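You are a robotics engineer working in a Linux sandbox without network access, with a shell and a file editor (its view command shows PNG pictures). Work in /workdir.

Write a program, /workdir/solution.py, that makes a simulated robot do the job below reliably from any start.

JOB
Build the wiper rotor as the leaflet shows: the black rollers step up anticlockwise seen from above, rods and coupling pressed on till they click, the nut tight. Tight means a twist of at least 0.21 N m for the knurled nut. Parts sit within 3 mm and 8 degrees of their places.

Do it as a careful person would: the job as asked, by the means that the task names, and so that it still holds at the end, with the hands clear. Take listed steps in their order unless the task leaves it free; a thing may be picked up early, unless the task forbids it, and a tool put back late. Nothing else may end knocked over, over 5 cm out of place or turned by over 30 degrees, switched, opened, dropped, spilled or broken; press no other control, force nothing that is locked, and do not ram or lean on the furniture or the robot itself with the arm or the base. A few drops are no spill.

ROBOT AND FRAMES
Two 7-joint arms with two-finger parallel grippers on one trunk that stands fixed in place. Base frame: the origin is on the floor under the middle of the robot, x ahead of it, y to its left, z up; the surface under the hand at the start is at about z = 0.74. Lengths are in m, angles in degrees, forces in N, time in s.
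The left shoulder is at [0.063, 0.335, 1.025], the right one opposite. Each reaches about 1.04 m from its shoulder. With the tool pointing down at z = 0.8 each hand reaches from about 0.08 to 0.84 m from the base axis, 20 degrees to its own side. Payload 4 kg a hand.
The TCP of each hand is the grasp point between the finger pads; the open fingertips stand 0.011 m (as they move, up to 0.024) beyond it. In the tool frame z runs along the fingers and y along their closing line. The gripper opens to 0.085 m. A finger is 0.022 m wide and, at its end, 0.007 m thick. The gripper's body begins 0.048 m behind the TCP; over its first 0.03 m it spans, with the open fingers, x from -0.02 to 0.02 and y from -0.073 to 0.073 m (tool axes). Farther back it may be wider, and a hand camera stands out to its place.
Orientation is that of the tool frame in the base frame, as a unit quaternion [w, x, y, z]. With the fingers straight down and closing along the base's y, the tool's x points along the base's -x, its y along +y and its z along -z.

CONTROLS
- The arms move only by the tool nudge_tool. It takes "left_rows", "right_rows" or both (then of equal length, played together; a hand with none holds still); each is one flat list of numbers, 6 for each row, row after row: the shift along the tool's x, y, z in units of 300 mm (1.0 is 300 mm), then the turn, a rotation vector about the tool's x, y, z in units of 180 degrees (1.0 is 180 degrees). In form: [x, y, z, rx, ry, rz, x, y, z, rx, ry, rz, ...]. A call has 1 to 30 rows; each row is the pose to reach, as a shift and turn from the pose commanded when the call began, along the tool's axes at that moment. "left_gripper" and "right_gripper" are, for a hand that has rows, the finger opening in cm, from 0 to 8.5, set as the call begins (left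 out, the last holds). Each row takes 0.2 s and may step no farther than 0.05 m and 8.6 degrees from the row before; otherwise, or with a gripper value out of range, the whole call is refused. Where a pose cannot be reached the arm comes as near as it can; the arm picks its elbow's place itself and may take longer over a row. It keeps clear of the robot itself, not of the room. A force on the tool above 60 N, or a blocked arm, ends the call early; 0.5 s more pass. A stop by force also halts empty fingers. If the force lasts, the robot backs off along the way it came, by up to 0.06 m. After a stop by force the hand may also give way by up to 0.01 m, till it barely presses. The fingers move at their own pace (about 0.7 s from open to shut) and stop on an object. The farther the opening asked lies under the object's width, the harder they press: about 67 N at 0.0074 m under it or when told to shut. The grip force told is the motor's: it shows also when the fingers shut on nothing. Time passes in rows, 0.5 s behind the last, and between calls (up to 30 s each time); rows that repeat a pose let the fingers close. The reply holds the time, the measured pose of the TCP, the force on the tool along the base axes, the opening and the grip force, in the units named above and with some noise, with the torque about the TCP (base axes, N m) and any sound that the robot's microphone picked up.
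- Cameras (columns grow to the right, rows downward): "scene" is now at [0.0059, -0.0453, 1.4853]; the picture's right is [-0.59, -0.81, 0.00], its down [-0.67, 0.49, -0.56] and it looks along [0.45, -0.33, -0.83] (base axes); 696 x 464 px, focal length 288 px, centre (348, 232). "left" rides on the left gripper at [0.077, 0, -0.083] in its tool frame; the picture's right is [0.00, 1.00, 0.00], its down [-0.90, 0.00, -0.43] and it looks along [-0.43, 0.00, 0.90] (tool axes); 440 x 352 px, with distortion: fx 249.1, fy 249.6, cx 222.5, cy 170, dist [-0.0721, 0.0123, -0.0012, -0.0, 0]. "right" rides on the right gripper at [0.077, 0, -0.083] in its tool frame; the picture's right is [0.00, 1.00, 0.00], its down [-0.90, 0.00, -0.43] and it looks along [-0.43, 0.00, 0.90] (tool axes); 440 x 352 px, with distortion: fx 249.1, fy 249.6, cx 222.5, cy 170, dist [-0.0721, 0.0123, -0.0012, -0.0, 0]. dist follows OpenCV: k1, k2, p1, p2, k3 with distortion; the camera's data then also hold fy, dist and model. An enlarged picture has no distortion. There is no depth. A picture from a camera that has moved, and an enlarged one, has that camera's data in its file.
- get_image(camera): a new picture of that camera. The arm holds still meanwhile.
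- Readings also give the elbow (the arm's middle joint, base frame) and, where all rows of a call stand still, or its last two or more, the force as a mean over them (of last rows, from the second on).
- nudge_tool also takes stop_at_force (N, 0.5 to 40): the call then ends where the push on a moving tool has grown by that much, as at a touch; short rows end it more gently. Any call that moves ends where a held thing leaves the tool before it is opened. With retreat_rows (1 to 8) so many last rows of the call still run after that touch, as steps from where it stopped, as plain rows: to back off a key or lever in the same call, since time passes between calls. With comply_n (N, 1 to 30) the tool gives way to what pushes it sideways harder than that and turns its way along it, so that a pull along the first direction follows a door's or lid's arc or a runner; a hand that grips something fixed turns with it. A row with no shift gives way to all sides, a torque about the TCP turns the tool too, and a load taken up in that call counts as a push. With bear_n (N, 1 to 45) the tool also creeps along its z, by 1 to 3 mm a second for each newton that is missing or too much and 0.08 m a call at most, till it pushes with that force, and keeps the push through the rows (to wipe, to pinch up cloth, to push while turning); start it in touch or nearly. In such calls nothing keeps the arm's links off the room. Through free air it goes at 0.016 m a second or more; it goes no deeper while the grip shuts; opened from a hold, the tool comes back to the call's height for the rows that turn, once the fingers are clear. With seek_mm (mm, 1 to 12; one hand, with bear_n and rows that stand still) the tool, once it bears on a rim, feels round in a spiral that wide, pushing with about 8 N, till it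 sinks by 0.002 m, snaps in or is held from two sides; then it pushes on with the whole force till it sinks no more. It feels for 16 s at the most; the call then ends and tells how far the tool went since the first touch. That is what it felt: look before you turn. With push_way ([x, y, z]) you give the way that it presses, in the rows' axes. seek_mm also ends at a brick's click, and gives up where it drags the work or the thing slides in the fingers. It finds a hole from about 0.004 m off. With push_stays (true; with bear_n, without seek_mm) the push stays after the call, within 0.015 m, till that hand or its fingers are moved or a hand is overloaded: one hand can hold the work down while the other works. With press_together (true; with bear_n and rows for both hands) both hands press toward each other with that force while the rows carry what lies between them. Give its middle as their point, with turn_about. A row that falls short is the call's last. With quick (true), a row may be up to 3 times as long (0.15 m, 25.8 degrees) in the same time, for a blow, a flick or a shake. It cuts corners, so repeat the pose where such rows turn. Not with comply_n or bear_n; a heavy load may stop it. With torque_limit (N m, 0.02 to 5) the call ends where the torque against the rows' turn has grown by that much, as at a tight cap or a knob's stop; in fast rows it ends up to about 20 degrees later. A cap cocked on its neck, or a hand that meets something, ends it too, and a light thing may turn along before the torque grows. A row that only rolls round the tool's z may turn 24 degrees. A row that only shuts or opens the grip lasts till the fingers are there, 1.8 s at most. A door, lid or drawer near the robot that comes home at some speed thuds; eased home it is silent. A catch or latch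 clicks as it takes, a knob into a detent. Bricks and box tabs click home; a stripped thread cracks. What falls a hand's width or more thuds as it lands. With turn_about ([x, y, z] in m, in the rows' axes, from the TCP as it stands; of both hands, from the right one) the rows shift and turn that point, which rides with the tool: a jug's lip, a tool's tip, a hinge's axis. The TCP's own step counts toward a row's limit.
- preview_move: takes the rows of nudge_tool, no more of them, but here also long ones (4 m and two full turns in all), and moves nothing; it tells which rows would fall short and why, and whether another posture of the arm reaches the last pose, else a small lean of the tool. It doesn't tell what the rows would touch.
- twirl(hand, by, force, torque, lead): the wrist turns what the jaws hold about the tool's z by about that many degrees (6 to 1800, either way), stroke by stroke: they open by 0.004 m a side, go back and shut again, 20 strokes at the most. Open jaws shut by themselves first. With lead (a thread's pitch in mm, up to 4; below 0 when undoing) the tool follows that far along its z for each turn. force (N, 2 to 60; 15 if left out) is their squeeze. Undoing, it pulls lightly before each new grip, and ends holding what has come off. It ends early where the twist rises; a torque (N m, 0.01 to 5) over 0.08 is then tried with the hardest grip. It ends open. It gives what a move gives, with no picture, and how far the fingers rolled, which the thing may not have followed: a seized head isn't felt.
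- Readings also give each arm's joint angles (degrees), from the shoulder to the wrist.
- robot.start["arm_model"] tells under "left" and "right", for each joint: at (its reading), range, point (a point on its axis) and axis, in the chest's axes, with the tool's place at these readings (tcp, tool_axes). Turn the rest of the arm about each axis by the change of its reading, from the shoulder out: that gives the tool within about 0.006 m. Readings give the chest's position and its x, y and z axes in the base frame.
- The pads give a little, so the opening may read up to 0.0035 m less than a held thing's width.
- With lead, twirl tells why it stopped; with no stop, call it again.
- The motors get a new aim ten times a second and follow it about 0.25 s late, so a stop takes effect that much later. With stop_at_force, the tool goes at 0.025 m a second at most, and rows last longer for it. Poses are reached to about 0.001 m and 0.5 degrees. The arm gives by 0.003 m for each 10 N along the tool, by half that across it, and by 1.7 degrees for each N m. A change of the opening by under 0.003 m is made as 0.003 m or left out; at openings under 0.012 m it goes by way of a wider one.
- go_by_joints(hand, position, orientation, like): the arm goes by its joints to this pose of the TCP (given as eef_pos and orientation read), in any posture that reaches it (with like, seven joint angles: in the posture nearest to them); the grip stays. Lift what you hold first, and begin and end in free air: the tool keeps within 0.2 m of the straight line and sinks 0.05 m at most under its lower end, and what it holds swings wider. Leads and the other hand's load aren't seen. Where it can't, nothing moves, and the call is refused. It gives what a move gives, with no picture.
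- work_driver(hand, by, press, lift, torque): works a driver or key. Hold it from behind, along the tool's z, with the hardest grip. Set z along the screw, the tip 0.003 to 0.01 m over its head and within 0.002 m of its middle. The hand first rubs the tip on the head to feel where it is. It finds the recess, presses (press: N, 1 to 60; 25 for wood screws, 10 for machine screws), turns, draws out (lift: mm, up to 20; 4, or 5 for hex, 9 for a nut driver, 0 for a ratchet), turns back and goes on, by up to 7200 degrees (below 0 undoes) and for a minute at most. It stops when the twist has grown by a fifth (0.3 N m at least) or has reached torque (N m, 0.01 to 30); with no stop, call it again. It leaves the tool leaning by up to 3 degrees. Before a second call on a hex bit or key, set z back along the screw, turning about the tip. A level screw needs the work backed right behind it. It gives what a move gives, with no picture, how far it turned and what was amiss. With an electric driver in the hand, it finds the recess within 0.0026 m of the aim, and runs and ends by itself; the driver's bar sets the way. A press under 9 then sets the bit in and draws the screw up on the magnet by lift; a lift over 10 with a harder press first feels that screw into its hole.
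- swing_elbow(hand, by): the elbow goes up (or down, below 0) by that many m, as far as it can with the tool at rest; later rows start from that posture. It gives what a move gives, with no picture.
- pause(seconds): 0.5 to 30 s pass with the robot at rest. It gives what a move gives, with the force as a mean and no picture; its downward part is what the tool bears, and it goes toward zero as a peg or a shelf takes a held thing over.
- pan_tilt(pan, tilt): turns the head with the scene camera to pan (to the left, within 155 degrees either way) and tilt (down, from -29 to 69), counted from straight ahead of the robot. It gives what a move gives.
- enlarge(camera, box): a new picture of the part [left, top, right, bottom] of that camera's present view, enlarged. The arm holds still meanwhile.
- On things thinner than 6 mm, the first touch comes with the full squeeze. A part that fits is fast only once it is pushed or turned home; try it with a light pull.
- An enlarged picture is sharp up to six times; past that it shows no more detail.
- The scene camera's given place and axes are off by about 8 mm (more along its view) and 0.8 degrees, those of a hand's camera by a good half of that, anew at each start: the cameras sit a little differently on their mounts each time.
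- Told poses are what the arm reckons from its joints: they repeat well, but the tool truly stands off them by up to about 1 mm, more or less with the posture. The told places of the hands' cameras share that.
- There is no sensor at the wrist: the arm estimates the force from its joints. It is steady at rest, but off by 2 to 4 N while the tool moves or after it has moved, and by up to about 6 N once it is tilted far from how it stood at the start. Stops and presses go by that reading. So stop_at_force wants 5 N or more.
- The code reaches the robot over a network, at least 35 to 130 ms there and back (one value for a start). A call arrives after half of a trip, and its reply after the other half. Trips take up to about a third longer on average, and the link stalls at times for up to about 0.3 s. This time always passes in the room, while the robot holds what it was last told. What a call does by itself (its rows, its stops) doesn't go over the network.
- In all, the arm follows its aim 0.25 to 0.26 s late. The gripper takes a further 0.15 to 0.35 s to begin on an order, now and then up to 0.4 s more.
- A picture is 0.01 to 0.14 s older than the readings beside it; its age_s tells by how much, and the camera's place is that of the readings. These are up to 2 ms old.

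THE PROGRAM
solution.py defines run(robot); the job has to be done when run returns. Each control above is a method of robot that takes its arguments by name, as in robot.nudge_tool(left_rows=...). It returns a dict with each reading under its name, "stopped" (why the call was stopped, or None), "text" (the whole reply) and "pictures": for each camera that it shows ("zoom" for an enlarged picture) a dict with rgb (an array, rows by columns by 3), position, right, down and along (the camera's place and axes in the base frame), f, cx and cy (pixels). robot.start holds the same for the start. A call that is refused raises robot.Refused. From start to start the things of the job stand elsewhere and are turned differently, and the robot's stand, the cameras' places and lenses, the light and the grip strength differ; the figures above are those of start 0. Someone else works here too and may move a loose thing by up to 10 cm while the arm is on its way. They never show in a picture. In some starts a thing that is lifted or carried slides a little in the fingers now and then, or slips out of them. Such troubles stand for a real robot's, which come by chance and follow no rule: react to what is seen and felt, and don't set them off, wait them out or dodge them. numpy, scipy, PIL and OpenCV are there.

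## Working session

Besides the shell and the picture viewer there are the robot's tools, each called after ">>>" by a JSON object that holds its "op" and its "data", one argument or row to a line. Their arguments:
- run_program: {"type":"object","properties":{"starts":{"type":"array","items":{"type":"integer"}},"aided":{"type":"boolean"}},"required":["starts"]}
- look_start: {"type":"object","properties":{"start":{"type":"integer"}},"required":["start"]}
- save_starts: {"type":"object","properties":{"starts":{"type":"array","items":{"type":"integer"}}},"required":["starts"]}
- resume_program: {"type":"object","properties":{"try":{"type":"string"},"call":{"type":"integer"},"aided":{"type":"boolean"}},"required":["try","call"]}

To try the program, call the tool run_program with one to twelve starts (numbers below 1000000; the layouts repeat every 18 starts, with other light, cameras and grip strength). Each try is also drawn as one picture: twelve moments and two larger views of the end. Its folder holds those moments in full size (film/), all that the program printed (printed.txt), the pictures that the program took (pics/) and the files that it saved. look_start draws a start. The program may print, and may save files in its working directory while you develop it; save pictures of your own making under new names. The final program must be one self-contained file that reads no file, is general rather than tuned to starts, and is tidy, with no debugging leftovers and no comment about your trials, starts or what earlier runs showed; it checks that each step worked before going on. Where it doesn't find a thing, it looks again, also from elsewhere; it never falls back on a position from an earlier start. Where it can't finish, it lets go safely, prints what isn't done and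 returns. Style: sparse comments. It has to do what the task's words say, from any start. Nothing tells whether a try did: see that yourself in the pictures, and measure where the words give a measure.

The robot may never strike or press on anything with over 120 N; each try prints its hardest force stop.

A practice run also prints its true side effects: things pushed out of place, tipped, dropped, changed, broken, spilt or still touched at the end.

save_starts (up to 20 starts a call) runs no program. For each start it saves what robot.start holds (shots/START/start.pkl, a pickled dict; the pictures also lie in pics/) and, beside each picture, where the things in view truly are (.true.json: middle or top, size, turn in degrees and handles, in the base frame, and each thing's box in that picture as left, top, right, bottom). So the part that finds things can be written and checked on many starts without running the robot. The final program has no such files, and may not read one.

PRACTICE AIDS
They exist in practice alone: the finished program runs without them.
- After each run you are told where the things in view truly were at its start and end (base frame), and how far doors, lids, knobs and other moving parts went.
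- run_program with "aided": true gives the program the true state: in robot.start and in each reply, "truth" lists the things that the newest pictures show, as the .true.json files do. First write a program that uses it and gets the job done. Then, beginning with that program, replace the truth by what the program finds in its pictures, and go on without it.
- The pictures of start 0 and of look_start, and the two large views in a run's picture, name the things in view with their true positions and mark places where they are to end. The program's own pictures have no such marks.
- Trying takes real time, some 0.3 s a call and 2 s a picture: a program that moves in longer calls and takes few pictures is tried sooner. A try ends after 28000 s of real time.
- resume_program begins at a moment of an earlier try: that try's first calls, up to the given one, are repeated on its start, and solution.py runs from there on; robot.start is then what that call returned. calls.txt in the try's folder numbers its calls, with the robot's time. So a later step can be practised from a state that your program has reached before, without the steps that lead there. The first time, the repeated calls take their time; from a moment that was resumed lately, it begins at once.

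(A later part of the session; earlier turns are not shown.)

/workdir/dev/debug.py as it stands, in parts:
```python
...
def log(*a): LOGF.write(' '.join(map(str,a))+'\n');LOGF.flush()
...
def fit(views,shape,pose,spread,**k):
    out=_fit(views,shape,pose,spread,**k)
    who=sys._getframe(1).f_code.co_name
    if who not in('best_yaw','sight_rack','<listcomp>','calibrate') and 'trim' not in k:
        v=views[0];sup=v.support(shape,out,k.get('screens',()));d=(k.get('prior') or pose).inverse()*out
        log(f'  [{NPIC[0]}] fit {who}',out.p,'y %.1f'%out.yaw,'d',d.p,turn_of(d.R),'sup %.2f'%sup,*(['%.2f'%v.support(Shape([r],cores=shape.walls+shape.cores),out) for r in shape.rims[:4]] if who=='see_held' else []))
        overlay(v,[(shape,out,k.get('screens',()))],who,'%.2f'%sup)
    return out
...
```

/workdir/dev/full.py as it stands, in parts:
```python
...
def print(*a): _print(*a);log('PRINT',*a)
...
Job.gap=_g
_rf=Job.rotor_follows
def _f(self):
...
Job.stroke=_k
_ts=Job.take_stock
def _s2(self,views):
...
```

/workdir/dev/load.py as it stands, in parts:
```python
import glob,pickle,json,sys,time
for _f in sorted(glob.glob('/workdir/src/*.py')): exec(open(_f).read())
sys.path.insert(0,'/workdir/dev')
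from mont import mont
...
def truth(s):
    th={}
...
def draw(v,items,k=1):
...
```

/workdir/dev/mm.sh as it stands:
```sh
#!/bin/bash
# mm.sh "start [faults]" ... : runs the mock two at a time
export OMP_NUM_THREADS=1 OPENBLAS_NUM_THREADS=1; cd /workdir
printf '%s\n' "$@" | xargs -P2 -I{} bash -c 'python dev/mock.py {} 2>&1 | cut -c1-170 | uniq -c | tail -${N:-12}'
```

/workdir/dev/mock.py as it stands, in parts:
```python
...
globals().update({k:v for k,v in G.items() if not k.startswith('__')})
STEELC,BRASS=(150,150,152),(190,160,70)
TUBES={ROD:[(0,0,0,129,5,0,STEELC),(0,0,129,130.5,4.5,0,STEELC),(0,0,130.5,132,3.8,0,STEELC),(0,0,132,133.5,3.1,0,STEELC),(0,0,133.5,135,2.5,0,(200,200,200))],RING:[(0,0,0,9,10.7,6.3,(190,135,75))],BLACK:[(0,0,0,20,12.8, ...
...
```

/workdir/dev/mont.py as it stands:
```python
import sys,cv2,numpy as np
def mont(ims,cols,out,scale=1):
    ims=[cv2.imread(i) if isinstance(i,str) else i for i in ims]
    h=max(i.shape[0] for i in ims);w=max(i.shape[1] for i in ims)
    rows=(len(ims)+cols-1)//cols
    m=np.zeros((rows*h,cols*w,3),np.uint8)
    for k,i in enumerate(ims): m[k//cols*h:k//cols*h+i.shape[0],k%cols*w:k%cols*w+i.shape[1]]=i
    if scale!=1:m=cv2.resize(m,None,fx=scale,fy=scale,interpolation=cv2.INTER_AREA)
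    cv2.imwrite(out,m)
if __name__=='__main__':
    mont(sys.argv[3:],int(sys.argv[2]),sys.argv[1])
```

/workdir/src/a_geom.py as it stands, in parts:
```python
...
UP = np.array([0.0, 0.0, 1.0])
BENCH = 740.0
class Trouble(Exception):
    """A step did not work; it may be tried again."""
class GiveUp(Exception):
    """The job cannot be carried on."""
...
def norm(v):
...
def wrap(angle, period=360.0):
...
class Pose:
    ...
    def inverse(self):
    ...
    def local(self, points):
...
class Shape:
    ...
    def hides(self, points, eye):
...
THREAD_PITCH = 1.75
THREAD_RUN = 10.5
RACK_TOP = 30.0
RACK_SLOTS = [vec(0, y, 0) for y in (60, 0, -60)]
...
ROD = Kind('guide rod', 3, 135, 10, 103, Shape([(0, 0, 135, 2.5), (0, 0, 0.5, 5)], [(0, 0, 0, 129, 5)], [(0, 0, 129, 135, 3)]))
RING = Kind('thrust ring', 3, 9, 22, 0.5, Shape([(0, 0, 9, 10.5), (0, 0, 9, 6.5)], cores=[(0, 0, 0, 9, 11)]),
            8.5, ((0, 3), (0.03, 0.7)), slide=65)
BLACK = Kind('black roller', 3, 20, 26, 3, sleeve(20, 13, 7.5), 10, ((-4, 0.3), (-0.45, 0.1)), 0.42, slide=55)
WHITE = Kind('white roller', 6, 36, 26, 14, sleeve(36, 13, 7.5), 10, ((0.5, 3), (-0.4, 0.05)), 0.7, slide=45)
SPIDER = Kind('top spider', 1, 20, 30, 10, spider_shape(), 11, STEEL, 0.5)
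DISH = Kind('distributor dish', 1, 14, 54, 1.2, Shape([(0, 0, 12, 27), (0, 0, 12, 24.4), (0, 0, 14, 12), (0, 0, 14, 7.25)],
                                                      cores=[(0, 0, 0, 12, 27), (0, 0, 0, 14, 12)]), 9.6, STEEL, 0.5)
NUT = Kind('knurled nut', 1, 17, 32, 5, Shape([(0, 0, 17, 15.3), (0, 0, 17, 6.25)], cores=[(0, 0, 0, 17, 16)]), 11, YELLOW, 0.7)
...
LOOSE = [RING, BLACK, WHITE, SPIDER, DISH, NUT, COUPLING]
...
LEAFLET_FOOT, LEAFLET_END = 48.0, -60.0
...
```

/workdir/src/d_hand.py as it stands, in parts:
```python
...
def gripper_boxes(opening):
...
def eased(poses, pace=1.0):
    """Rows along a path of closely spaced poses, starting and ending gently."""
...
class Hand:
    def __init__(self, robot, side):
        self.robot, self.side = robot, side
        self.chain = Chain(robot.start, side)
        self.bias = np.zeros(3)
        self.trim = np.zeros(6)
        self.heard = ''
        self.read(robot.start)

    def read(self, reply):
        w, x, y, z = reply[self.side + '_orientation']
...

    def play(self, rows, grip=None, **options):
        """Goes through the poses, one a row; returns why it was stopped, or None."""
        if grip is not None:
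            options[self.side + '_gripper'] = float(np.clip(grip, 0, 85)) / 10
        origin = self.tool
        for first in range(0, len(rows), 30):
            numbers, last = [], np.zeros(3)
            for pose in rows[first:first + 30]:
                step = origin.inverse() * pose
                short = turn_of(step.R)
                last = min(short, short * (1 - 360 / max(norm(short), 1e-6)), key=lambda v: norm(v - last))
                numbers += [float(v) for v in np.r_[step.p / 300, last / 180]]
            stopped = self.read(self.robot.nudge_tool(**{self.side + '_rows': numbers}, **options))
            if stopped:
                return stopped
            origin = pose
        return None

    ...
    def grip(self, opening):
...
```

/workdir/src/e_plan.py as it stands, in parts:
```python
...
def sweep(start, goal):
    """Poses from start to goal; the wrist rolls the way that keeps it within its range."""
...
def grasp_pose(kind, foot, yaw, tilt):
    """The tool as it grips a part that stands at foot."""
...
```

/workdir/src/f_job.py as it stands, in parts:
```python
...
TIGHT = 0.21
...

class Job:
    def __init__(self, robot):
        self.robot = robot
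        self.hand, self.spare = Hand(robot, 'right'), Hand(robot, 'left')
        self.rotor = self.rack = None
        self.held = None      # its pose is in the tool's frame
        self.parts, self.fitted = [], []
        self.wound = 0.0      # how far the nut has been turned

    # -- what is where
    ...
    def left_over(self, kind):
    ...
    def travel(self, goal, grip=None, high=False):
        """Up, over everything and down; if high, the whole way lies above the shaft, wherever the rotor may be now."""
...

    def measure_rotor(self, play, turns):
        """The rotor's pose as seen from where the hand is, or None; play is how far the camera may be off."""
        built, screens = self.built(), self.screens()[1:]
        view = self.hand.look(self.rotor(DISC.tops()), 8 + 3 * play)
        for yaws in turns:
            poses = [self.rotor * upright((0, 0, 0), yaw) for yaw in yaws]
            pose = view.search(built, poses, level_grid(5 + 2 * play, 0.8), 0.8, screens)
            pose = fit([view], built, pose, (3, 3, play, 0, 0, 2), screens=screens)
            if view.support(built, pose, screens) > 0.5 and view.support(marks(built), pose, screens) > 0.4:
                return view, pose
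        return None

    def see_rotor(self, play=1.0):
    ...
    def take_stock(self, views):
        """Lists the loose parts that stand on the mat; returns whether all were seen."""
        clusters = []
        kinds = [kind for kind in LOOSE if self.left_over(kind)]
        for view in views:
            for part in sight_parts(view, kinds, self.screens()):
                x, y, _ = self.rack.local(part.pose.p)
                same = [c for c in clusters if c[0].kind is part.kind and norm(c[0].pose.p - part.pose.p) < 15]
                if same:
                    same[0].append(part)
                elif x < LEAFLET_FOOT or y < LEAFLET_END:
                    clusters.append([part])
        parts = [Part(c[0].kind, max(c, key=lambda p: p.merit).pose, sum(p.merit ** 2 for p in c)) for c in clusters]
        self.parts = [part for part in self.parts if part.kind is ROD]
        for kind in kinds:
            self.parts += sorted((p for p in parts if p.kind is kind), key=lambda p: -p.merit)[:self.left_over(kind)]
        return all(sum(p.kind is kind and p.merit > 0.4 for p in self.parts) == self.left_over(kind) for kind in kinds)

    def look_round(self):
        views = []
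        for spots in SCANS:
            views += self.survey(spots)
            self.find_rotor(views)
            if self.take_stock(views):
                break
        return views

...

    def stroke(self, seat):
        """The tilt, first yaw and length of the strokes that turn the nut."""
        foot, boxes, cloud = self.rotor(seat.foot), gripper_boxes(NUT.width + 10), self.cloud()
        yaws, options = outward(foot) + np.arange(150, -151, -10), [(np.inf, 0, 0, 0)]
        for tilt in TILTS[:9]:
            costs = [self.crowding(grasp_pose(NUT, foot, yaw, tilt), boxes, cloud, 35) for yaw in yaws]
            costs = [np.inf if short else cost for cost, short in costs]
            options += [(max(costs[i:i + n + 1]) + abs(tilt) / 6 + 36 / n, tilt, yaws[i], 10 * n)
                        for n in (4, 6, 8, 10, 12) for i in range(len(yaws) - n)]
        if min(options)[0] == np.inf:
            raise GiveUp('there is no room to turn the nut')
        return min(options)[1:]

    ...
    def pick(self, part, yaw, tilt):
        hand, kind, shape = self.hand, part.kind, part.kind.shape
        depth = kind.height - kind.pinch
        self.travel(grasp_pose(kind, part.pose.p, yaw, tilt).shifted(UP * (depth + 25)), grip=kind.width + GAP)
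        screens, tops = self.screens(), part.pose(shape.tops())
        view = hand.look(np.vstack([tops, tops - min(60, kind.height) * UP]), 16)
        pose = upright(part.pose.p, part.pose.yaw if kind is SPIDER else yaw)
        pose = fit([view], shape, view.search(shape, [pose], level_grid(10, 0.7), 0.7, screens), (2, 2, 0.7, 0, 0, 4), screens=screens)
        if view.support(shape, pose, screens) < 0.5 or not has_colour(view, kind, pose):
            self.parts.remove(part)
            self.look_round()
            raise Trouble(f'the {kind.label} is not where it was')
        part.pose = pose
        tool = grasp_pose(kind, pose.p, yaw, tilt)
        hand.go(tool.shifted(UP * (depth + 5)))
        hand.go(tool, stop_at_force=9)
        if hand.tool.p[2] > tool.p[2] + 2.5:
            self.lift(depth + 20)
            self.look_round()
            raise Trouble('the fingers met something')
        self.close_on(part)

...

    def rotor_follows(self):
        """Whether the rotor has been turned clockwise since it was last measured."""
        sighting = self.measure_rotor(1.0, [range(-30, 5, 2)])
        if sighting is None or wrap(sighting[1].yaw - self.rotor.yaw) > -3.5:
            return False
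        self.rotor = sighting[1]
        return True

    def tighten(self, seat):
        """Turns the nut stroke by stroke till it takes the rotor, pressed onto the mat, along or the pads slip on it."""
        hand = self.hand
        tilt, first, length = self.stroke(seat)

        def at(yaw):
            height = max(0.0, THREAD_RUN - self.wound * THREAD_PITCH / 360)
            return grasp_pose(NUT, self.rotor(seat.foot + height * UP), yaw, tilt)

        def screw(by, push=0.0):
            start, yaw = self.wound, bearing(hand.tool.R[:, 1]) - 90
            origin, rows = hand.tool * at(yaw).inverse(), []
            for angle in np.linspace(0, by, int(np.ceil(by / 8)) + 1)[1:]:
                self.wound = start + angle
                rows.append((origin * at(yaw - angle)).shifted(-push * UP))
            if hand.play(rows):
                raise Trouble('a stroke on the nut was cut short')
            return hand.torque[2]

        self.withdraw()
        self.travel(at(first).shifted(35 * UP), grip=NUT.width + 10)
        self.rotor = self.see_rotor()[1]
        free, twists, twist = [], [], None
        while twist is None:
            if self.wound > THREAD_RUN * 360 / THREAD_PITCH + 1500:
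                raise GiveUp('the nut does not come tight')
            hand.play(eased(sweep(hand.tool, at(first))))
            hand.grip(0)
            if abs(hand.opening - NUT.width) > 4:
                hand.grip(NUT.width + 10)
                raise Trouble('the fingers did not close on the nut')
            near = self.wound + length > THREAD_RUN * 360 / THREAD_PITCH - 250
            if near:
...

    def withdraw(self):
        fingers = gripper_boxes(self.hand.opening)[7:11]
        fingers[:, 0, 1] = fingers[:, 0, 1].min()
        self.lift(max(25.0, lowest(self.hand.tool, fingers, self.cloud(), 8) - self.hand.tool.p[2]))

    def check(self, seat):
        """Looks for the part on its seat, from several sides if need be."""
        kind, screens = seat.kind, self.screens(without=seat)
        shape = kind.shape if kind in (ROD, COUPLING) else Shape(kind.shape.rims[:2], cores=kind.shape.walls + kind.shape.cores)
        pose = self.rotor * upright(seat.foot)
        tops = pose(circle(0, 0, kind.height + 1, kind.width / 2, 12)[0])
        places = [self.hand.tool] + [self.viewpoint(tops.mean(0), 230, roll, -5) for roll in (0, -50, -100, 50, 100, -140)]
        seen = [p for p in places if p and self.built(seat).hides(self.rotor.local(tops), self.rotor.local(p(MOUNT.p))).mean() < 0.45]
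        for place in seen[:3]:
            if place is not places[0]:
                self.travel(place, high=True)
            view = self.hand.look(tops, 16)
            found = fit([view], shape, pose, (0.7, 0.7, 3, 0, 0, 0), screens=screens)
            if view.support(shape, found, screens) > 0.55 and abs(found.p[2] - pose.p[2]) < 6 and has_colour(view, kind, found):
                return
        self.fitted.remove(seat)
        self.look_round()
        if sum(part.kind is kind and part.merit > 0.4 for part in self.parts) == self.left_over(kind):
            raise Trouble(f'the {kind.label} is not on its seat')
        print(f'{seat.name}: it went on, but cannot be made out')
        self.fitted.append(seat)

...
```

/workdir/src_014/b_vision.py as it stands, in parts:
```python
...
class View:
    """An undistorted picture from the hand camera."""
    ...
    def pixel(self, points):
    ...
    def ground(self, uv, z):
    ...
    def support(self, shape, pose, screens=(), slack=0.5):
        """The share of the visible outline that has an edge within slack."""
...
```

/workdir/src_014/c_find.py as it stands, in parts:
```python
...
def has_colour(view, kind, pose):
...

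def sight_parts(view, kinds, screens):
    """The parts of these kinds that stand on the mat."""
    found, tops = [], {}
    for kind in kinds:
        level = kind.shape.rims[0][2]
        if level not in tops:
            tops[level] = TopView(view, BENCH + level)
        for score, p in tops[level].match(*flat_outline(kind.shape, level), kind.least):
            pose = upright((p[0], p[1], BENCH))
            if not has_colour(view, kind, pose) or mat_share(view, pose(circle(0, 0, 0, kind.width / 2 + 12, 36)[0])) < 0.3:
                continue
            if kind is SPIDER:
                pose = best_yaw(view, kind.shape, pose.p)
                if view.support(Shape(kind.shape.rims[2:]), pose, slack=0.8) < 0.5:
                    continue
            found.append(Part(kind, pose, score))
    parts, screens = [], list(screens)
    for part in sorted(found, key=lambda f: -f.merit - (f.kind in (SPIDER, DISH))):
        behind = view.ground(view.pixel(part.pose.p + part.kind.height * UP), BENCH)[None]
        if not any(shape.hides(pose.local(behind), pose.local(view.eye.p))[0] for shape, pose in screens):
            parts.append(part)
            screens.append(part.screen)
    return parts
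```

```bash
cd /workdir && awk '/== knurled nut/,/== coupling/' runs/017_start6/log.txt | cut -c1-150 | sed -n '14,34p'; echo ...; awk '/== knurled nut/,/== coupling/' runs/017_start6/log.txt | cut -c1-150 | tail -48
```

```text
jump<travel<carry t=601.1 [528.1  -5.8 983.7] F [ 1.6 -1.6  0.9] w 30.7 g 29  [34 39 -1 62  0 79 24]
  [76] fit measure_rotor [528.2  -6.3 742.2] y 98.5 d [-0.1  0.4 -0.3] [-0.  -0.  -0.1] sup 0.74
  [77] fit see_held [527.8  -5.5 956.8] y -121.6 d [ 0.3 -0.6  0.6] [ 0.3 -0.   0. ] sup 0.94 0.91 1.00
play<line_up<_l t=602.8 [529.8  -6.9 965.3] F [ 0.6  0.1 -0.6] w 30.7 g 30 
  lined [140.   0.] foot [-0.7 -0.8 39. ] grip [-0.1 -0.6 27.1]
  gap 39.0
play<go<insert t=604.8 [529.   -6.1 944.9] F [ 0.5 -0.5  1.6] w 30.7 g 30 3 (right hand): the force on the tool changed by as much as 
  gap 18.6
play<go<insert t=606.1 [528.7  -7.5 935.9] F [ 2.5 -2.3  1.5] w 30.7 g 30 3 (right hand): the force on the tool changed by as much as 
  gap 9.6
  gap 9.6
play<grip<let_go t=607.5 [529.   -6.5 935.8] F [ 1.  -1.7  0.1] w 42.2 g 0 
  stroke (0, np.float64(274.6587687570541), 120)
play<go<lift t=609.3 [529.3  -6.5 964. ] F [ 1.1 -1.6  0.1] w 42.2 g 0 
play<go<travel t=610.6 [529.1  -6.8 974.4] F [ 1.1 -0.6  0.2] w 42.2 g 0 
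jump<travel<tighten t=613.2 [528.4  -6.5 974.4] F [ 0.3 -0.8  0.3] w 42.2 g 0  [33 39 -2 64  1 77 59]
  [78] fit measure_rotor [528.2  -6.1 742.1] y 98.3 d [ 0.2  0.  -0.1] [-0.  -0.  -0.2] sup 0.71
play<tighten<fit_part t=614.8 [528.   -5.8 936.5] F [ 0.3 -0.8  0.2] w 42.2 g 0 
play<grip<tighten t=616.2 [528.2  -5.9 936.8] F [ 1.1 -0.4 -0.1] w 31.7 g 30 
play<screw<tighten t=619.8 [529.5  -7.1 936.1] F [ 1.5 -2.3  3.9] w 31.4 g 29 
  [79] fit measure_rotor [529.1  -5.9 742.5] y 98.1 d [ 0.2 -0.2  0.3] [-0.  -0.  -0.3] sup 0.76
...
  follows False wound 2304 tq 0.17 yaw 78.9 [ 40.8  40.8  12.6  69.7  -8.3  69.6 -53.6]
play<bear<let_go t=914.6 [535.6  -6.8 926.6] F [ 6.5 -4.9  1.4] w 30.7 g 30 
play<grip<let_go t=916.4 [535.6  -6.9 926.6] F [ 0.9 -2.3  1. ] w 42.2 g 0 
play<tighten<fit_part t=921.2 [527.4  -1.6 925.4] F [ 5.3 -0.8  0.8] w 42.9 g 2 
play<grip<tighten t=922.6 [529.   -1.5 926.6] F [ 8.1 -1.7  0.6] w 30.7 g 30 
play<bear<tighten t=924.0 [529.   -1.5 926.5] F [ 5.6 -2.8 11.9] w 30.7 g 30 
play<screw<tighten t=925.2 [527.8  -0.6 925.8] F [ 1.6 -3.  11.9] w 31.4 g 30 
  [121] fit measure_rotor [525.9  -5.4 742.4] y 72.9 d [0.1 0.4 0. ] [-0. -0.  0.] sup 0.80
  follows True wound 2324 tq 0.30 yaw 72.9 [ 28.4  42.  -12.7  68.3   8.8  70.9  34.9]
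play<screw<tighten t=927.0 [527.8  -0.4 925.3] F [ 2.4 -1.7 11. ] w 31.7 g 29 
play<screw<tighten t=927.8 [528.1  -0.3 924.9] F [ 4.2 -1.3 10.1] w 31.7 g 30 
play<screw<tighten t=928.6 [528.3  -0.2 924.6] F [ 2.9 -3.1  8.9] w 32.0 g 30 
play<screw<tighten t=929.4 [528.4  -0.1 924.3] F [ 3.  -2.2  7.7] w 32.0 g 30 
  [122] fit measure_rotor [525.9  -5.3 742.4] y 72.7 d [0.1 0.1 0. ] [-0.  -0.  -0.3] sup 0.79
  follows False wound 2332 tq 0.17 yaw 72.9 [ 29.4  41.9 -10.7  68.4   7.4  70.6  27.7]
play<screw<tighten t=931.6 [528.8  -2.  922.2] F [ 6.2 -2.7  5.4] w 30.7 g 30 
  [123] fit measure_rotor [525.   -5.4 743.1] y 71.2 d [-0.1  0.   0.6] [ 0.  -0.   0.3] sup 0.75
  follows False wound 2352 tq 0.44 yaw 72.9 [31.6 41.6 -6.  68.8  4.  70.1 10.1]
play<screw<tighten t=933.7 [526.5   0.8 922.3] F [0.6 0.  5.1] w 31.4 g 30 
  [124] fit measure_rotor [521.3  -1.8 743.1] y 54.1 d [0.4 0.1 0.7] [-0.  -0.  -0.9] sup 0.77
  follows True wound 2372 tq 0.43 yaw 54.1 [34.1 41.3 -1.4 69.2  0.5 69.9 -7.2]
play<screw<tighten t=935.5 [526.7   0.2 922. ] F [ 2.4 -2.1  7.3] w 31.4 g 30 
play<screw<tighten t=936.5 [526.9   0.1 921.8] F [ 2.7 -3.1  5.5] w 31.7 g 30 
play<screw<tighten t=937.3 [527.2  -0.3 921.7] F [ 0.6 -1.9  5.6] w 31.7 g 30 
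play<screw<tighten t=938.1 [527.4  -0.5 921.5] F [ 2.  -1.8  5.6] w 31.7 g 30 
  [125] fit measure_rotor [521.1  -1.6 742.6] y 53.8 d [ 0.1  0.3 -0.5] [ 0.  -0.  -0.3] sup 0.74
  follows False wound 2380 tq 0.35 yaw 54.1 [ 35.2  41.4   0.7  68.9  -0.8  70.2 -14.8]
play<screw<tighten t=940.2 [526.7  -2.2 919.5] F [ 1.  -3.   4.3] w 30.7 g 29 
  [126] fit measure_rotor [521.3  -1.7 743. ] y 54.3 d [ 0.1  0.1 -0.2] [-0.  -0.   0.2] sup 0.70
  follows False wound 2400 tq 0.30 yaw 54.1 [ 37.4  41.2   5.4  69.5  -4.2  69.9 -32.2]
play<screw<tighten t=942.4 [525.6   0.6 920.1] F [-0.6 -2.7  5.4] w 30.7 g 30 
  [127] fit measure_rotor [519.6   3.7 742.9] y 36.1 d [-0.1  0.  -0.2] [-0. -0.  0.] sup 0.71
  follows True wound 2420 tq 0.32 yaw 36.1 [ 40.   41.5  10.1  69.3  -7.7  70.5 -49.8]
play<screw<tighten t=944.2 [525.2   0.4 920.2] F [-0.5 -2.2  4.5] w 31.4 g 30 
play<screw<tighten t=945.0 [525.5   0.2 920.1] F [ 1.2 -1.7  3.1] w 31.4 g 30 
play<screw<tighten t=945.8 [525.3   0.1 920. ] F [ 0.6 -0.9  4.7] w 31.4 g 30 
play<screw<tighten t=946.6 [525.4  -0.3 919.8] F [ 1.6 -1.3  3.1] w 31.7 g 29 
  [128] fit measure_rotor [520.2   3.8 743.1] y 33.8 d [-0.1  0.1  0.1] [ 0.  -0.  -0.4] sup 0.68
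  follows False wound 2428 tq 0.11 yaw 36.1 [ 40.8  41.4  11.9  69.8  -9.2  70.2 -56.9]
play<screw<tighten t=948.8 [524.8  -3.2 919.9] F [-2.3 -6.5  5.2] w 31.4 g 30 
  [129] fit measure_rotor [520.2   3.8 742.5] y 34.2 d [-0.1  0.1 -0.4] [ 0.  -0.   0.1] sup 0.73
  follows False wound 2448 tq 0.16 yaw 36.1 [ 43.4  41.4  16.9  70.5 -12.3  70.3 -74.9]
play<bear<let_go t=951.6 [525.   -3.3 919.7] F [-2.1 -6.2  2.5] w 31.4 g 30 
play<grip<let_go t=953.4 [524.9  -3.2 919.6] F [ 0.7 -2.4  0.2] w 41.9 g 0 
PRINT The nut took a twist of about 0.27 N m.
play<go<lift t=954.6 [526.6  -1.1 965.2] F [ 1.6 -0.6  0. ] w 41.9 g 0 
  [130] fit check [519.6   3.9 898.6] y 36.1 d [ 0.1  0.1 -1.3] [-0. -0.  0.] sup 1.00
== coupling cpu 75
```

```bash
cd /workdir && cp -r src src_017 && python - <<'EOF'
import re
p='src/d_hand.py';s=open(p).read()
s=s.replace('''        self.heard = ''
        self.read(robot.start)
''','''        self.heard = ''
        self.read(robot.start)
        self.aim = self.tool
''')
s=s.replace('''    def play(self, rows, grip=None, **options):
        """Goes through the poses, one a row; returns why it was stopped, or None."""
        if grip is not None:
            options[self.side + '_gripper'] = float(np.clip(grip, 0, 85)) / 10
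        origin = self.tool
        for first in range(0, len(rows), 30):
            numbers, last = [], np.zeros(3)
            for pose in rows[first:first + 30]:
                step = origin.inverse() * pose
''','''    def play(self, rows, grip=None, onward=False, **options):
        """Goes through the poses, one a row; returns why it was stopped, or None.

        With onward they count from the last row instead of from the tool, which gives way under load.
        """
        if grip is not None:
            options[self.side + '_gripper'] = float(np.clip(grip, 0, 85)) / 10
        if not onward:
            self.aim = self.tool
        for first in range(0, len(rows), 30):
            numbers, last = [], np.zeros(3)
            for pose in rows[first:first + 30]:
                step = self.aim.inverse() * pose
''')
s=s.replace('''            origin = pose
''','''            self.aim = pose
''')
open(p,'w').write(s)

p='src/f_job.py';s=open(p).read()
a=s.index('    def rotor_follows(self):');b=s.index('    def withdraw(self):')
s=s[:a]+'''    def rotor_follows(self):
        """Whether the rotor has been turned clockwise since it was last measured."""
        before, sighting = self.rotor, self.measure_rotor(1.0, [range(-30, 5, 2)], 0.62)
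        if sighting:
            self.rotor = sighting[1]
        return wrap(self.rotor.yaw - before.yaw) < -3

    def tighten(self, seat):
        """Turns the nut stroke by stroke till it takes the rotor, pressed onto the mat, along or the pads slip on it."""
        hand = self.hand
        tilt, first, length = self.stroke(seat)
        run_down = THREAD_RUN * 360 / THREAD_PITCH

        def at(turned, push=0.0):
            height = max(0.0, run_down - self.wound - turned) * THREAD_PITCH / 360
            return grasp_pose(NUT, foot + (height - push) * UP, first - turned, tilt)

        def follow(rows, **options):
            if hand.play(rows, onward=True, **options):
                raise Trouble('a stroke on the nut was cut short')

        self.withdraw()
        foot = self.rotor(seat.foot)
        self.travel(at(0, -35), grip=NUT.width + 10)
        self.rotor, hand.aim = self.see_rotor()[1], hand.tool
        idle, twists, dragging, twist = [], [], [], 0.0
        while twist < 1.2 * TIGHT:
            if self.wound > run_down + 1500 or len(dragging) > 8:
                raise GiveUp('the nut does not come tight')
            foot = self.rotor(seat.foot)
            follow(eased(sweep(hand.aim, at(0))))
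            hand.grip(0)
            if abs(hand.opening - NUT.width) > 4:
                hand.grip(NUT.width + 10)
                raise Trouble('the fingers did not close on the nut')
            near = self.wound + length > run_down - 250
            step, turned = 10 if near else length, 0
            while turned < length and twist < 1.2 * TIGHT:
                push = min(6 + 1.5 * len(dragging), 12) if near else 2
                follow([at(turned + a, push) for a in np.linspace(0, step, int(np.ceil(step / 8)) + 1)[1:]])
                turned += step
                reading = hand.torque[2] - np.median(idle or [0])
                twists += [reading] * near
                idle += [hand.torque[2]] * (not near)
                dragging += [reading] * self.rotor_follows()
                twist = max(np.mean(last[-n:]) * (len(last) >= least) for last, n, least in
                            ((dragging or [0], 3, 2), (twists or [0], 6, 6)))
            follow([at(turned)] * 3, grip=NUT.width + 10)
            if hand.opening < NUT.width + 6:
                follow([at(turned)] * 3)
            self.wound += turned
        print(f'The nut took a twist of about {twist:.2f} N m.')
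        follow(eased([hand.aim, at(turned, -12)]))

'''+s[b:]
s=s.replace('''    def measure_rotor(self, play, turns):''','''    def measure_rotor(self, play, turns, least=0.5):''')
s=s.replace('''view.support(built, pose, screens) > 0.5 and view.support(marks''','''view.support(built, pose, screens) > least and view.support(marks''')
open(p,'w').write(s)
EOF
grep -h "fit measure_rotor" runs/017_start{3,6,15}/log.txt | awk '{print $NF}' | sort -n | uniq -c | head -20; for s in 3 6 15; do awk '/== knurled nut/,/== coupling/' runs/017_start$s/log.txt | grep "fit measure_rotor" | awk '{printf "%s/%s ", $(NF), $0 ~ / y / ? gensub(/.* y ([-0-9.]+).*/,"\\1",1) : ""}' 2>/dev/null; echo; done
```

```text
      1 0.34
      1 0.53
      1 0.65
      1 0.66
      1 0.67
      1 0.68
      2 0.69
      4 0.70
      6 0.71
      9 0.72
     12 0.73
      9 0.74
     12 0.75
     11 0.76
     14 0.77
     13 0.78
     25 0.79
     20 0.80
     14 0.81
     10 0.82
0.79/65.3 0.80/64.8 0.77/64.4 0.77/64.4 0.79/63.8 0.81/60.5 0.81/60.4 0.79/57.0 0.77/55.6 0.81/55.6 0.72/53.9 0.75/53.9 0.74/53.5 0.76/53.6 0.80/50.4 0.77/50.4 0.77/50.5 0.76/47.8 0.78/48.3 0.78/47.7 0.83/47.4 0.79/47.6 0.82/47.7 0.78/47.8 0.80/47.8 0.78/47.8 0.82/47.3 0.80/47.5 0.82/47.8 0.78/47.7 0.76/47.7 0.79/47.0 0.82/46.6 0.81/46.7 0.78/46.7 0.79/46.8 0.78/45.6 0.78/45.5 0.53/42.5 0.73/44.3 0.82/44.6 0.79/44.7 0.79/44.7 0.81/44.5 0.80/32.9 0.79/31.1 0.79/11.7 0.74/5.4 
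0.74/98.5 0.71/98.3 0.76/98.1 0.76/97.7 0.80/90.2 0.80/90.1 0.79/88.7 0.79/88.6 0.79/88.6 0.76/88.0 0.34/76.0 0.75/83.0 0.77/83.1 0.76/83.0 0.76/82.5 0.75/81.4 0.72/78.9 0.76/78.9 0.72/77.0 0.75/77.0 0.77/77.2 0.75/77.5 0.75/77.5 0.69/77.4 0.72/77.4 0.74/77.0 0.79/77.2 0.77/77.2 0.73/77.4 0.71/77.4 0.70/77.4 0.74/77.0 0.77/77.2 0.76/77.2 0.73/77.4 0.70/77.4 0.70/77.4 0.74/77.0 0.79/77.2 0.73/77.2 0.72/77.4 0.71/77.3 0.72/77.4 0.75/77.0 0.80/72.9 0.79/72.7 0.75/71.2 0.77/54.1 0.74/53.8 0.70/54.3 0.71/36.1 0.68/33.8 0.73/34.2 
0.81/113.8 0.69/114.1 0.78/113.8 0.78/113.7 0.80/113.8 0.79/112.7 0.79/112.6 0.79/112.8 0.80/113.7 0.80/111.6 0.80/109.6 0.80/109.5 0.80/109.0 0.79/109.1 0.80/109.2 0.79/108.9 0.80/107.1 0.80/105.9 0.82/105.7 0.73/106.0 0.79/106.0 0.81/105.6 0.81/105.7 0.81/105.6 0.81/105.7 0.73/106.0 0.78/105.9 0.79/105.7 0.83/105.6 0.80/105.6 0.82/105.7 0.73/106.1 0.80/105.9 0.82/105.7 0.82/105.7 0.81/105.7 0.80/105.7 0.72/100.8 0.75/95.2 
```

```bash
cd /workdir && python - <<'EOF'
p='src/f_job.py';s=open(p).read()
a=s.index('    def rotor_follows(self):');b=s.index('    def withdraw(self):')
s=s[:a]+'''    def rotor_spin(self):
        """How far the rotor has been turned clockwise since it was last measured."""
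        before, sighting = self.rotor, self.measure_rotor(1.0, [range(-30, 5, 2)], 0.62)
        if sighting:
            self.rotor = sighting[1]
        return wrap(before.yaw - self.rotor.yaw)

    def tighten(self, seat):
        """Turns the nut till it takes the rotor, pressed onto the mat, along or the pads slip on it."""
        self.withdraw()
        strokes = Strokes(self, seat)
        self.travel(strokes.pose(-35), grip=NUT.width + 10)
        self.rotor, self.hand.aim = self.see_rotor()[1], self.hand.tool
        idle, twists, dragging, twist = [], [], [], 0.0
        while self.wound + strokes.length < RUN_DOWN - 250:
            idle.append(strokes.turn(strokes.length, 2))
            if self.rotor_spin() > 20:
                break
        while twist < 1.2 * TIGHT and self.wound < RUN_DOWN + 1500 and len(dragging) < 8:
            twists.append(strokes.turn(10, min(6 + 1.5 * len(dragging), 12)) - np.median(idle or [0]))
            if self.rotor_spin() > 3:
                dragging.append(twists[-1])
            twist = max(np.mean(dragging[-3:]) if len(dragging) > 1 else 0, np.mean(twists[-6:]) if len(twists) > 5 else 0)
        strokes.release()
        strokes.follow(eased([self.hand.aim, strokes.pose(-12)]))
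        if twist < TIGHT:
            raise GiveUp('the nut does not come tight')
        print(f'The nut took a twist of about {twist:.2f} N m.')

'''+s[b:]
s=s.replace('''class Job:
''','''class Strokes:
    """Turns the nut clockwise in strokes; between them the fingers go back open."""

    def __init__(self, job, seat):
        self.job, self.hand, self.seat = job, job.hand, seat
        self.tilt, self.first, self.length = job.plan_strokes(seat)
        self.foot, self.turned = job.rotor(seat.foot), 0.0

    def pose(self, push=0.0):
        height = max(0.0, RUN_DOWN - self.job.wound) * THREAD_PITCH / 360
        return grasp_pose(NUT, self.foot + (height - push) * UP, self.first - self.turned, self.tilt)

    def follow(self, rows, **options):
        if self.hand.play(rows, onward=True, **options):
            raise Trouble('a stroke on the nut was cut short')

    def release(self):
        for _ in range(2):
            if self.hand.opening < NUT.width + 6:
                self.follow([self.pose()] * 3, grip=NUT.width + 10)

    def take(self):
        self.release()
        self.foot, self.turned = self.job.rotor(self.seat.foot), 0.0
        self.follow(eased(sweep(self.hand.aim, self.pose())))
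        self.hand.grip(0)
        if abs(self.hand.opening - NUT.width) > 4:
            self.hand.grip(NUT.width + 10)
            raise Trouble('the fingers did not close on the nut')

    def turn(self, by, push):
        """Turns on, aiming push mm too low so as to bear down; returns the twist that is felt."""
        if not 0 < self.turned <= self.length - by + 0.1:
            self.take()
        rows, count = [], int(np.ceil(by / 8))
        for _ in range(count):
            self.turned += by / count
            self.job.wound += by / count
            rows.append(self.pose(push))
        self.follow(rows)
        return self.hand.torque[2]


class Job:
''')
s=s.replace('    def stroke(self, seat):','    def plan_strokes(self, seat):')
open(p,'w').write(s)
p='src/a_geom.py';s=open(p).read()
s=s.replace('THREAD_RUN = 10.5\n','RUN_DOWN = 2160.0       # about how far the nut turns till it meets the dish\n')
s=s.replace("((0.5, 3), (-0.4, 0.05)), 0.7","((0.35, 3), (-0.4, 0.05)), 0.7")
open(p,'w').write(s)
p='dev/mock.py';s=open(p).read()
s=s.replace("STEELC,BRASS=","THREAD_RUN=11\nSTEELC,BRASS=")
open(p,'w').write(s)
p='dev/full.py';s=open(p).read()
a=s.index('_rf=Job.rotor_follows');b=s.index('_ts=Job.take_stock')
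s=s[:a]+'''_rf=Job.rotor_spin
def _f(self):
    r=_rf(self);log('  spin %.1f'%r,'wound %.0f'%self.wound,'tq %.2f'%self.hand.torque[2],'F',self.hand.force,'rotor',self.rotor.p,'yaw %.1f'%self.rotor.yaw,'z %.1f'%self.hand.tool.p[2]);return r
Job.rotor_spin=_f
_sk=Job.plan_strokes
def _k(self,seat):
    r=_sk(self,seat);log('  stroke',r);return r
Job.plan_strokes=_k
'''+s[b:]
open(p,'w').write(s)
EOF
grep -n THREAD_RUN src/*.py; cat dev/t5.py; cat > /tmp/v.py <<'EOF'
exec(open('/workdir/dev/load.py').read())
V=pickle.load(open('/workdir/runs/017_start0/views.pkl','rb'))
print([(i,v[0]) for i,v in enumerate(V[:30])])
mont([np.ascontiguousarray(v[1]['rgb'][...,::-1]) for v in V[:6]],3,'/tmp/m.png')
EOF
python /tmp/v.py
```

```text
exec(open('/workdir/dev/load.py').read())
names={'thrust ring':RING,'short roller':BLACK,'long roller':WHITE,'top spider':SPIDER,'distributor dish':DISH}
rows={k:[] for k in LOOSE};false={k:[] for k in LOOSE}
for s in [0,1,2,5,8,12,13,17]:
    pics=pickle.load(open(f'runs/005_start{s}/pics.pkl','rb'));T=truth(s)
    t0=time.time()
    for pic in pics:
        v=View(pic,np.zeros(6));v.boxes=gripper_boxes(85)
        px=v.rgb.reshape(-1,3).astype(float);g=np.log((px[:,1]+5)/(px[:,0]+5));mat=np.median(px[g>0.12],0)
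        for k in LOOSE:
            z=max(r[2] for r in k.shape.rims) if k is not DISH else 12
            tv=TopView(v,BENCH+z)
            for sc,p in tv.match(*flat_outline(k.shape,z),0.4):
                c=v.colour(circle(p[0],p[1],BENCH+k.height,k.face,24)[0])
                if c is None: continue
                l=np.log((c+3)/(mat+3));f=[sc,l.mean(),l[0]-l[1],l[1]-l[2]]
                near=[t for t in T if np.hypot(t['centre'][0]*1000-p[0],t['centre'][1]*1000-p[1])<(22 if t['name']=='top spider' else 12) and names.get(t['name']) is k]
                if near or (k in(NUT,COUPLING) and f[3]>.3 and sc>.6): rows[k].append(f+[s])
                else: false[k].append(f+[s,p[0],p[1]])
    print(s,mat,round(time.time()-t0,1))
for k in LOOSE:
    a=np.array(rows[k]);print(k.label,len(a),'min',a.min(0)[:4],'p10',np.percentile(a,10,0)[:4],'max',a.max(0)[:4])
    f=np.array(false[k]);lo,hi=a.min(0)[1:4]-[.2,.1,.1],a.max(0)[1:4]+[.2,.1,.1]
    if len(f):
        f=f[((f[:,1:4]>lo)&(f[:,1:4]<hi)).all(1)];print('  false',len(f),f[np.argsort(-f[:,0])][:3].round(2).tolist())
[(0, 0), (1, 0), (2, 0), (3, 0), (4, 0), (5, 0), (6, 0), (7, 1), (8, 2), (9, 3), (10, 4), (11, 5), (12, 6), (13, 7), (14, 8), (15, 9), (16, 10), (17, 11), (18, 12), (19, 13), (20, 14), (21, 15), (22, 16), (23, 17), (24, 18), (25, 19), (26, 20), (27, 21), (28, 22), (29, 23)]
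```

View /tmp/m.png

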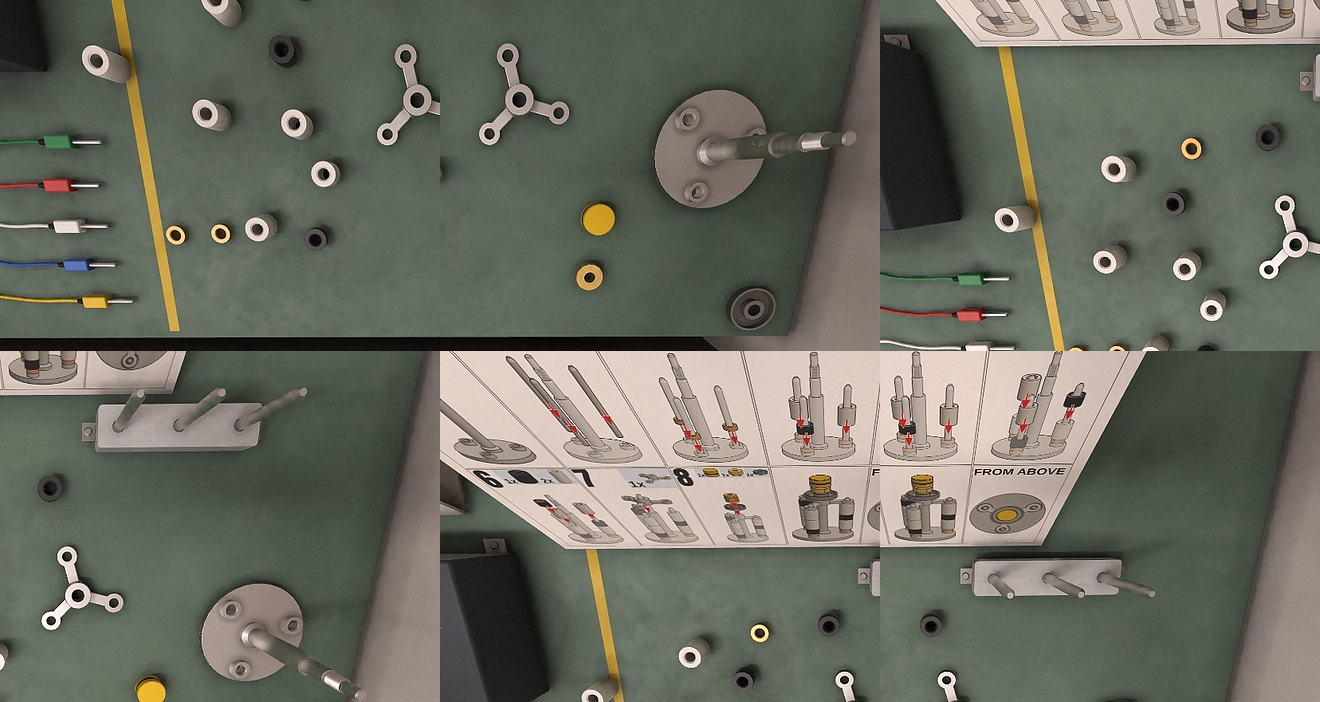

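```bash
cd /workdir && cat > /tmp/t.py <<'EOF'
exec(open('/workdir/dev/load.py').read())
import re
names={'thrust ring':RING,'short roller':BLACK,'long roller':WHITE,'top spider':SPIDER,'distributor dish':DISH}
sets=[]
for d in sorted(glob.glob('runs/01[47]_start*')):
    V=pickle.load(open(d+'/views.pkl','rb'));s=int(d.split('start')[1])
    if any(x[0]==s for x in sets): continue
    sets.append((s,[v[1] for v in V[:6]],V[-1][2]))
res={}
for s,pics,trim in sets:
    T=truth(s)
    for pic in pics:
        v=View(pic,trim);v.boxes=np.delete(gripper_boxes(85),range(1,7),0)
        for part in sight_parts(v,LOOSE,[]):
            k=part.kind;p=part.pose.p
            near=[t for t in T if np.hypot(t['centre'][0]*1000-p[0],t['centre'][1]*1000-p[1])<(22 if t['name']=='top spider' else 12) and names.get(t['name']) is k]
            pose=fit([v],k.shape,part.pose,(2,2,.5,0,0,2))
            res.setdefault((k.label,bool(near)),[]).append((round(part.merit,2),round(v.support(k.shape,pose,slack=.8),2),s,int(p[0]),int(p[1])))
for key,r in sorted(res.items()):
    r.sort(key=lambda x:x[1]);print(key,len(r),r[:5] if key[1] else r[:14])
EOF
python /tmp/t.py
```

```text
('black roller', False) 7 [(0.42, 0.4, 3, 735, -185), (0.44, 0.43, 3, 595, 125), (0.47, 0.46, 15, 716, 194), (0.71, 0.49, 3, 524, -398), (0.43, 0.5, 0, 414, -471), (0.44, 0.54, 0, 666, 195), (0.6, 0.6, 3, 536, -122)]
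('black roller', True) 58 [(0.61, 0.46, 14, 621, -98), (0.78, 0.54, 15, 536, -257), (0.62, 0.6, 14, 349, 143), (0.79, 0.61, 14, 622, -98), (0.75, 0.62, 14, 347, 142)]
('coupling', False) 16 [(0.84, 0.69, 15, 293, -472), (0.97, 0.69, 6, 440, -256), (0.95, 0.7, 4, 539, -334), (0.98, 0.7, 3, 648, -231), (0.95, 0.77, 14, 260, -157), (0.93, 0.81, 14, 261, -158), (0.98, 0.86, 0, 336, -286), (0.94, 0.9, 4, 539, -334), (0.97, 0.93, 6, 440, -257), (0.98, 0.96, 1, 390, -224), (0.98, 0.99, 1, 391, -224), (0.98, 1.0, 8, 566, -174), (0.99, 1.0, 8, 566, -173), (0.97, 1.0, 8, 567, -173)]
('distributor dish', True) 21 [(0.62, 0.65, 8, 495, -134), (0.67, 0.7, 8, 499, -138), (0.73, 0.71, 3, 447, -134), (0.83, 0.76, 8, 500, -129), (0.77, 0.77, 8, 500, -133)]
('knurled nut', False) 18 [(0.98, 0.63, 14, 456, -169), (0.97, 0.69, 14, 457, -169), (0.98, 0.73, 14, 456, -169), (0.98, 0.8, 14, 457, -169), (0.96, 0.95, 1, 504, -457), (0.99, 1.0, 0, 269, -282), (0.98, 1.0, 1, 504, -457), (0.97, 1.0, 1, 505, -458), (0.98, 1.0, 15, 483, -404), (0.98, 1.0, 15, 483, -403), (0.81, 1.0, 15, 484, -402), (0.97, 1.0, 4, 612, -419), (0.96, 1.0, 4, 613, -419), (0.99, 1.0, 8, 620, -258)]
('thrust ring', True) 59 [(0.84, 0.56, 14, 536, -125), (0.96, 0.62, 14, 494, 127), (0.97, 0.62, 14, 495, 127), (0.97, 0.62, 14, 508, 19), (0.95, 0.62, 14, 537, -125)]
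('top spider', True) 21 [(0.88, 0.76, 14, 273, -310), (0.94, 0.9, 1, 492, -328), (0.85, 0.9, 6, 581, -418), (0.95, 0.91, 1, 492, -328), (0.89, 0.91, 15, 424, -149)]
('white roller', False) 4 [(0.71, 0.44, 0, 513, -184), (0.72, 0.51, 0, 513, -184), (0.71, 0.61, 3, 521, -295), (0.71, 0.67, 3, 441, -263)]
('white roller', True) 93 [(0.95, 0.59, 14, 376, 61), (0.95, 0.61, 14, 291, 57), (0.93, 0.63, 14, 377, 62), (0.95, 0.65, 4, 519, -5), (0.97, 0.66, 1, 466, -73)]
```

```bash
cd /workdir && python - <<'EOF'
p='src/c_find.py';s=open(p).read()
a=s.index('    parts, screens = [], list(screens)')
s=s[:a]+'''    return found


def distinct(sightings, screens):
    """One part for each thing in the sightings (part, view); what only overlaps a better one is left out."""
    parts, screens = [], list(screens)
    for part, view in sorted(sightings, key=lambda s: -s[0].merit - (s[0].kind in (SPIDER, DISH))):
        same = [p for p in parts if p.kind is part.kind and norm(p.pose.p - part.pose.p) < 15]
        behind = view.ground(view.pixel(part.pose.p + part.kind.height * UP), BENCH)[None]
        if same:
            same[0].merit = min(same[0].merit + 0.08, 1.0)
        elif not any(shape.hides(pose.local(behind), pose.local(view.eye.p))[0] for shape, pose in screens):
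            parts.append(part)
            screens.append(part.screen)
    return parts
'''
s=s.replace('def sight_parts(view, kinds, screens):','def sight_parts(view, kinds):')
open(p,'w').write(s)
p='src/f_job.py';s=open(p).read()
a=s.index('        clusters = []');b=s.index('    def look_round(self):')
s=s[:a]+'''        kinds = [kind for kind in LOOSE if self.left_over(kind)]
        sightings = [(part, view) for view in views for part in sight_parts(view, kinds) if self.on_mat(part.pose.p)]
        parts = distinct(sightings, self.screens())
        self.parts = [part for part in self.parts if part.kind is ROD]
        for kind in kinds:
            self.parts += sorted((p for p in parts if p.kind is kind), key=lambda p: -p.merit)[:self.left_over(kind)]
        return all(self.standing(kind) == self.left_over(kind) for kind in kinds)

    def on_mat(self, p):
        x, y, _ = self.rack.local(p)
        return x < LEAFLET_FOOT or y < LEAFLET_END

    def standing(self, kind):
        return sum(part.kind is kind and part.merit > 0.57 for part in self.parts)

'''+s[b:]
s=s.replace("if sum(part.kind is kind and part.merit > 0.4 for part in self.parts) == self.left_over(kind):","if self.standing(kind) == self.left_over(kind):")
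s=s.replace('''        if view.support(shape, pose, screens) < 0.5 or not has_colour(view, kind, pose):''','''        if view.support(shape, pose, screens) < (0.5 if has_colour(view, kind, pose) else 0.8):''')
s=s.replace('''        self.parts.remove(part)
        grip = hand.tool.inverse() * part.pose
''','''        self.parts.remove(part)
        self.source, grip = part, hand.tool.inverse() * part.pose
''')
s=s.replace('''                self.held = None
                self.look_round()''','''                self.parts += [self.source] * (self.held.kind is ROD)
                self.held = None
                self.look_round()''')
open(p,'w').write(s)
EOF
dev/build.sh dev/debug.py dev/full.py && dev/mm.sh 0 '15 weak'; grep -h "spin\|PRINT\|stock" mock/0/log.txt | cut -c1-250 | tail -8
```

```text
      1 The nut took a twist of about 0.32 N m.
      1 The rotor is built.
      1 MOCK end 0 on 19 / 19 t 823 jumps 87 calls 454 pics 156 real 166
      1 The nut took a twist of about 0.28 N m.
      1 The rotor is built.
      1 MOCK end 15 on 19 / 19 t 825 jumps 79 calls 453 pics 160 real 171
  spin -0.0 wound 2280 tq 0.32 F [0.  0.  6.6] rotor [ 406.  -403.8  739.1] yaw 45.1 z 923.2
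  spin -0.0 wound 2290 tq 0.27 F [0.  0.  7.2] rotor [ 405.9 -404.1  739.2] yaw 45.1 z 923.7
  spin 2.1 wound 2300 tq 0.54 F [0.  0.  7.2] rotor [ 405.9 -404.1  739.4] yaw 43.0 z 923.7
  spin 10.0 wound 2310 tq 0.06 F [0.  0.  7.2] rotor [ 405.9 -404.1  739.4] yaw 33.0 z 923.7
  spin 10.0 wound 2320 tq 0.23 F [0. 0. 9.] rotor [ 405.9 -404.   739.4] yaw 23.0 z 923.7
  spin 10.0 wound 2330 tq 0.48 F [ 0.   0.  10.8] rotor [ 405.9 -404.   739.3] yaw 13.0 z 923.7
PRINT The nut took a twist of about 0.32 N m.
PRINT The rotor is built.
```

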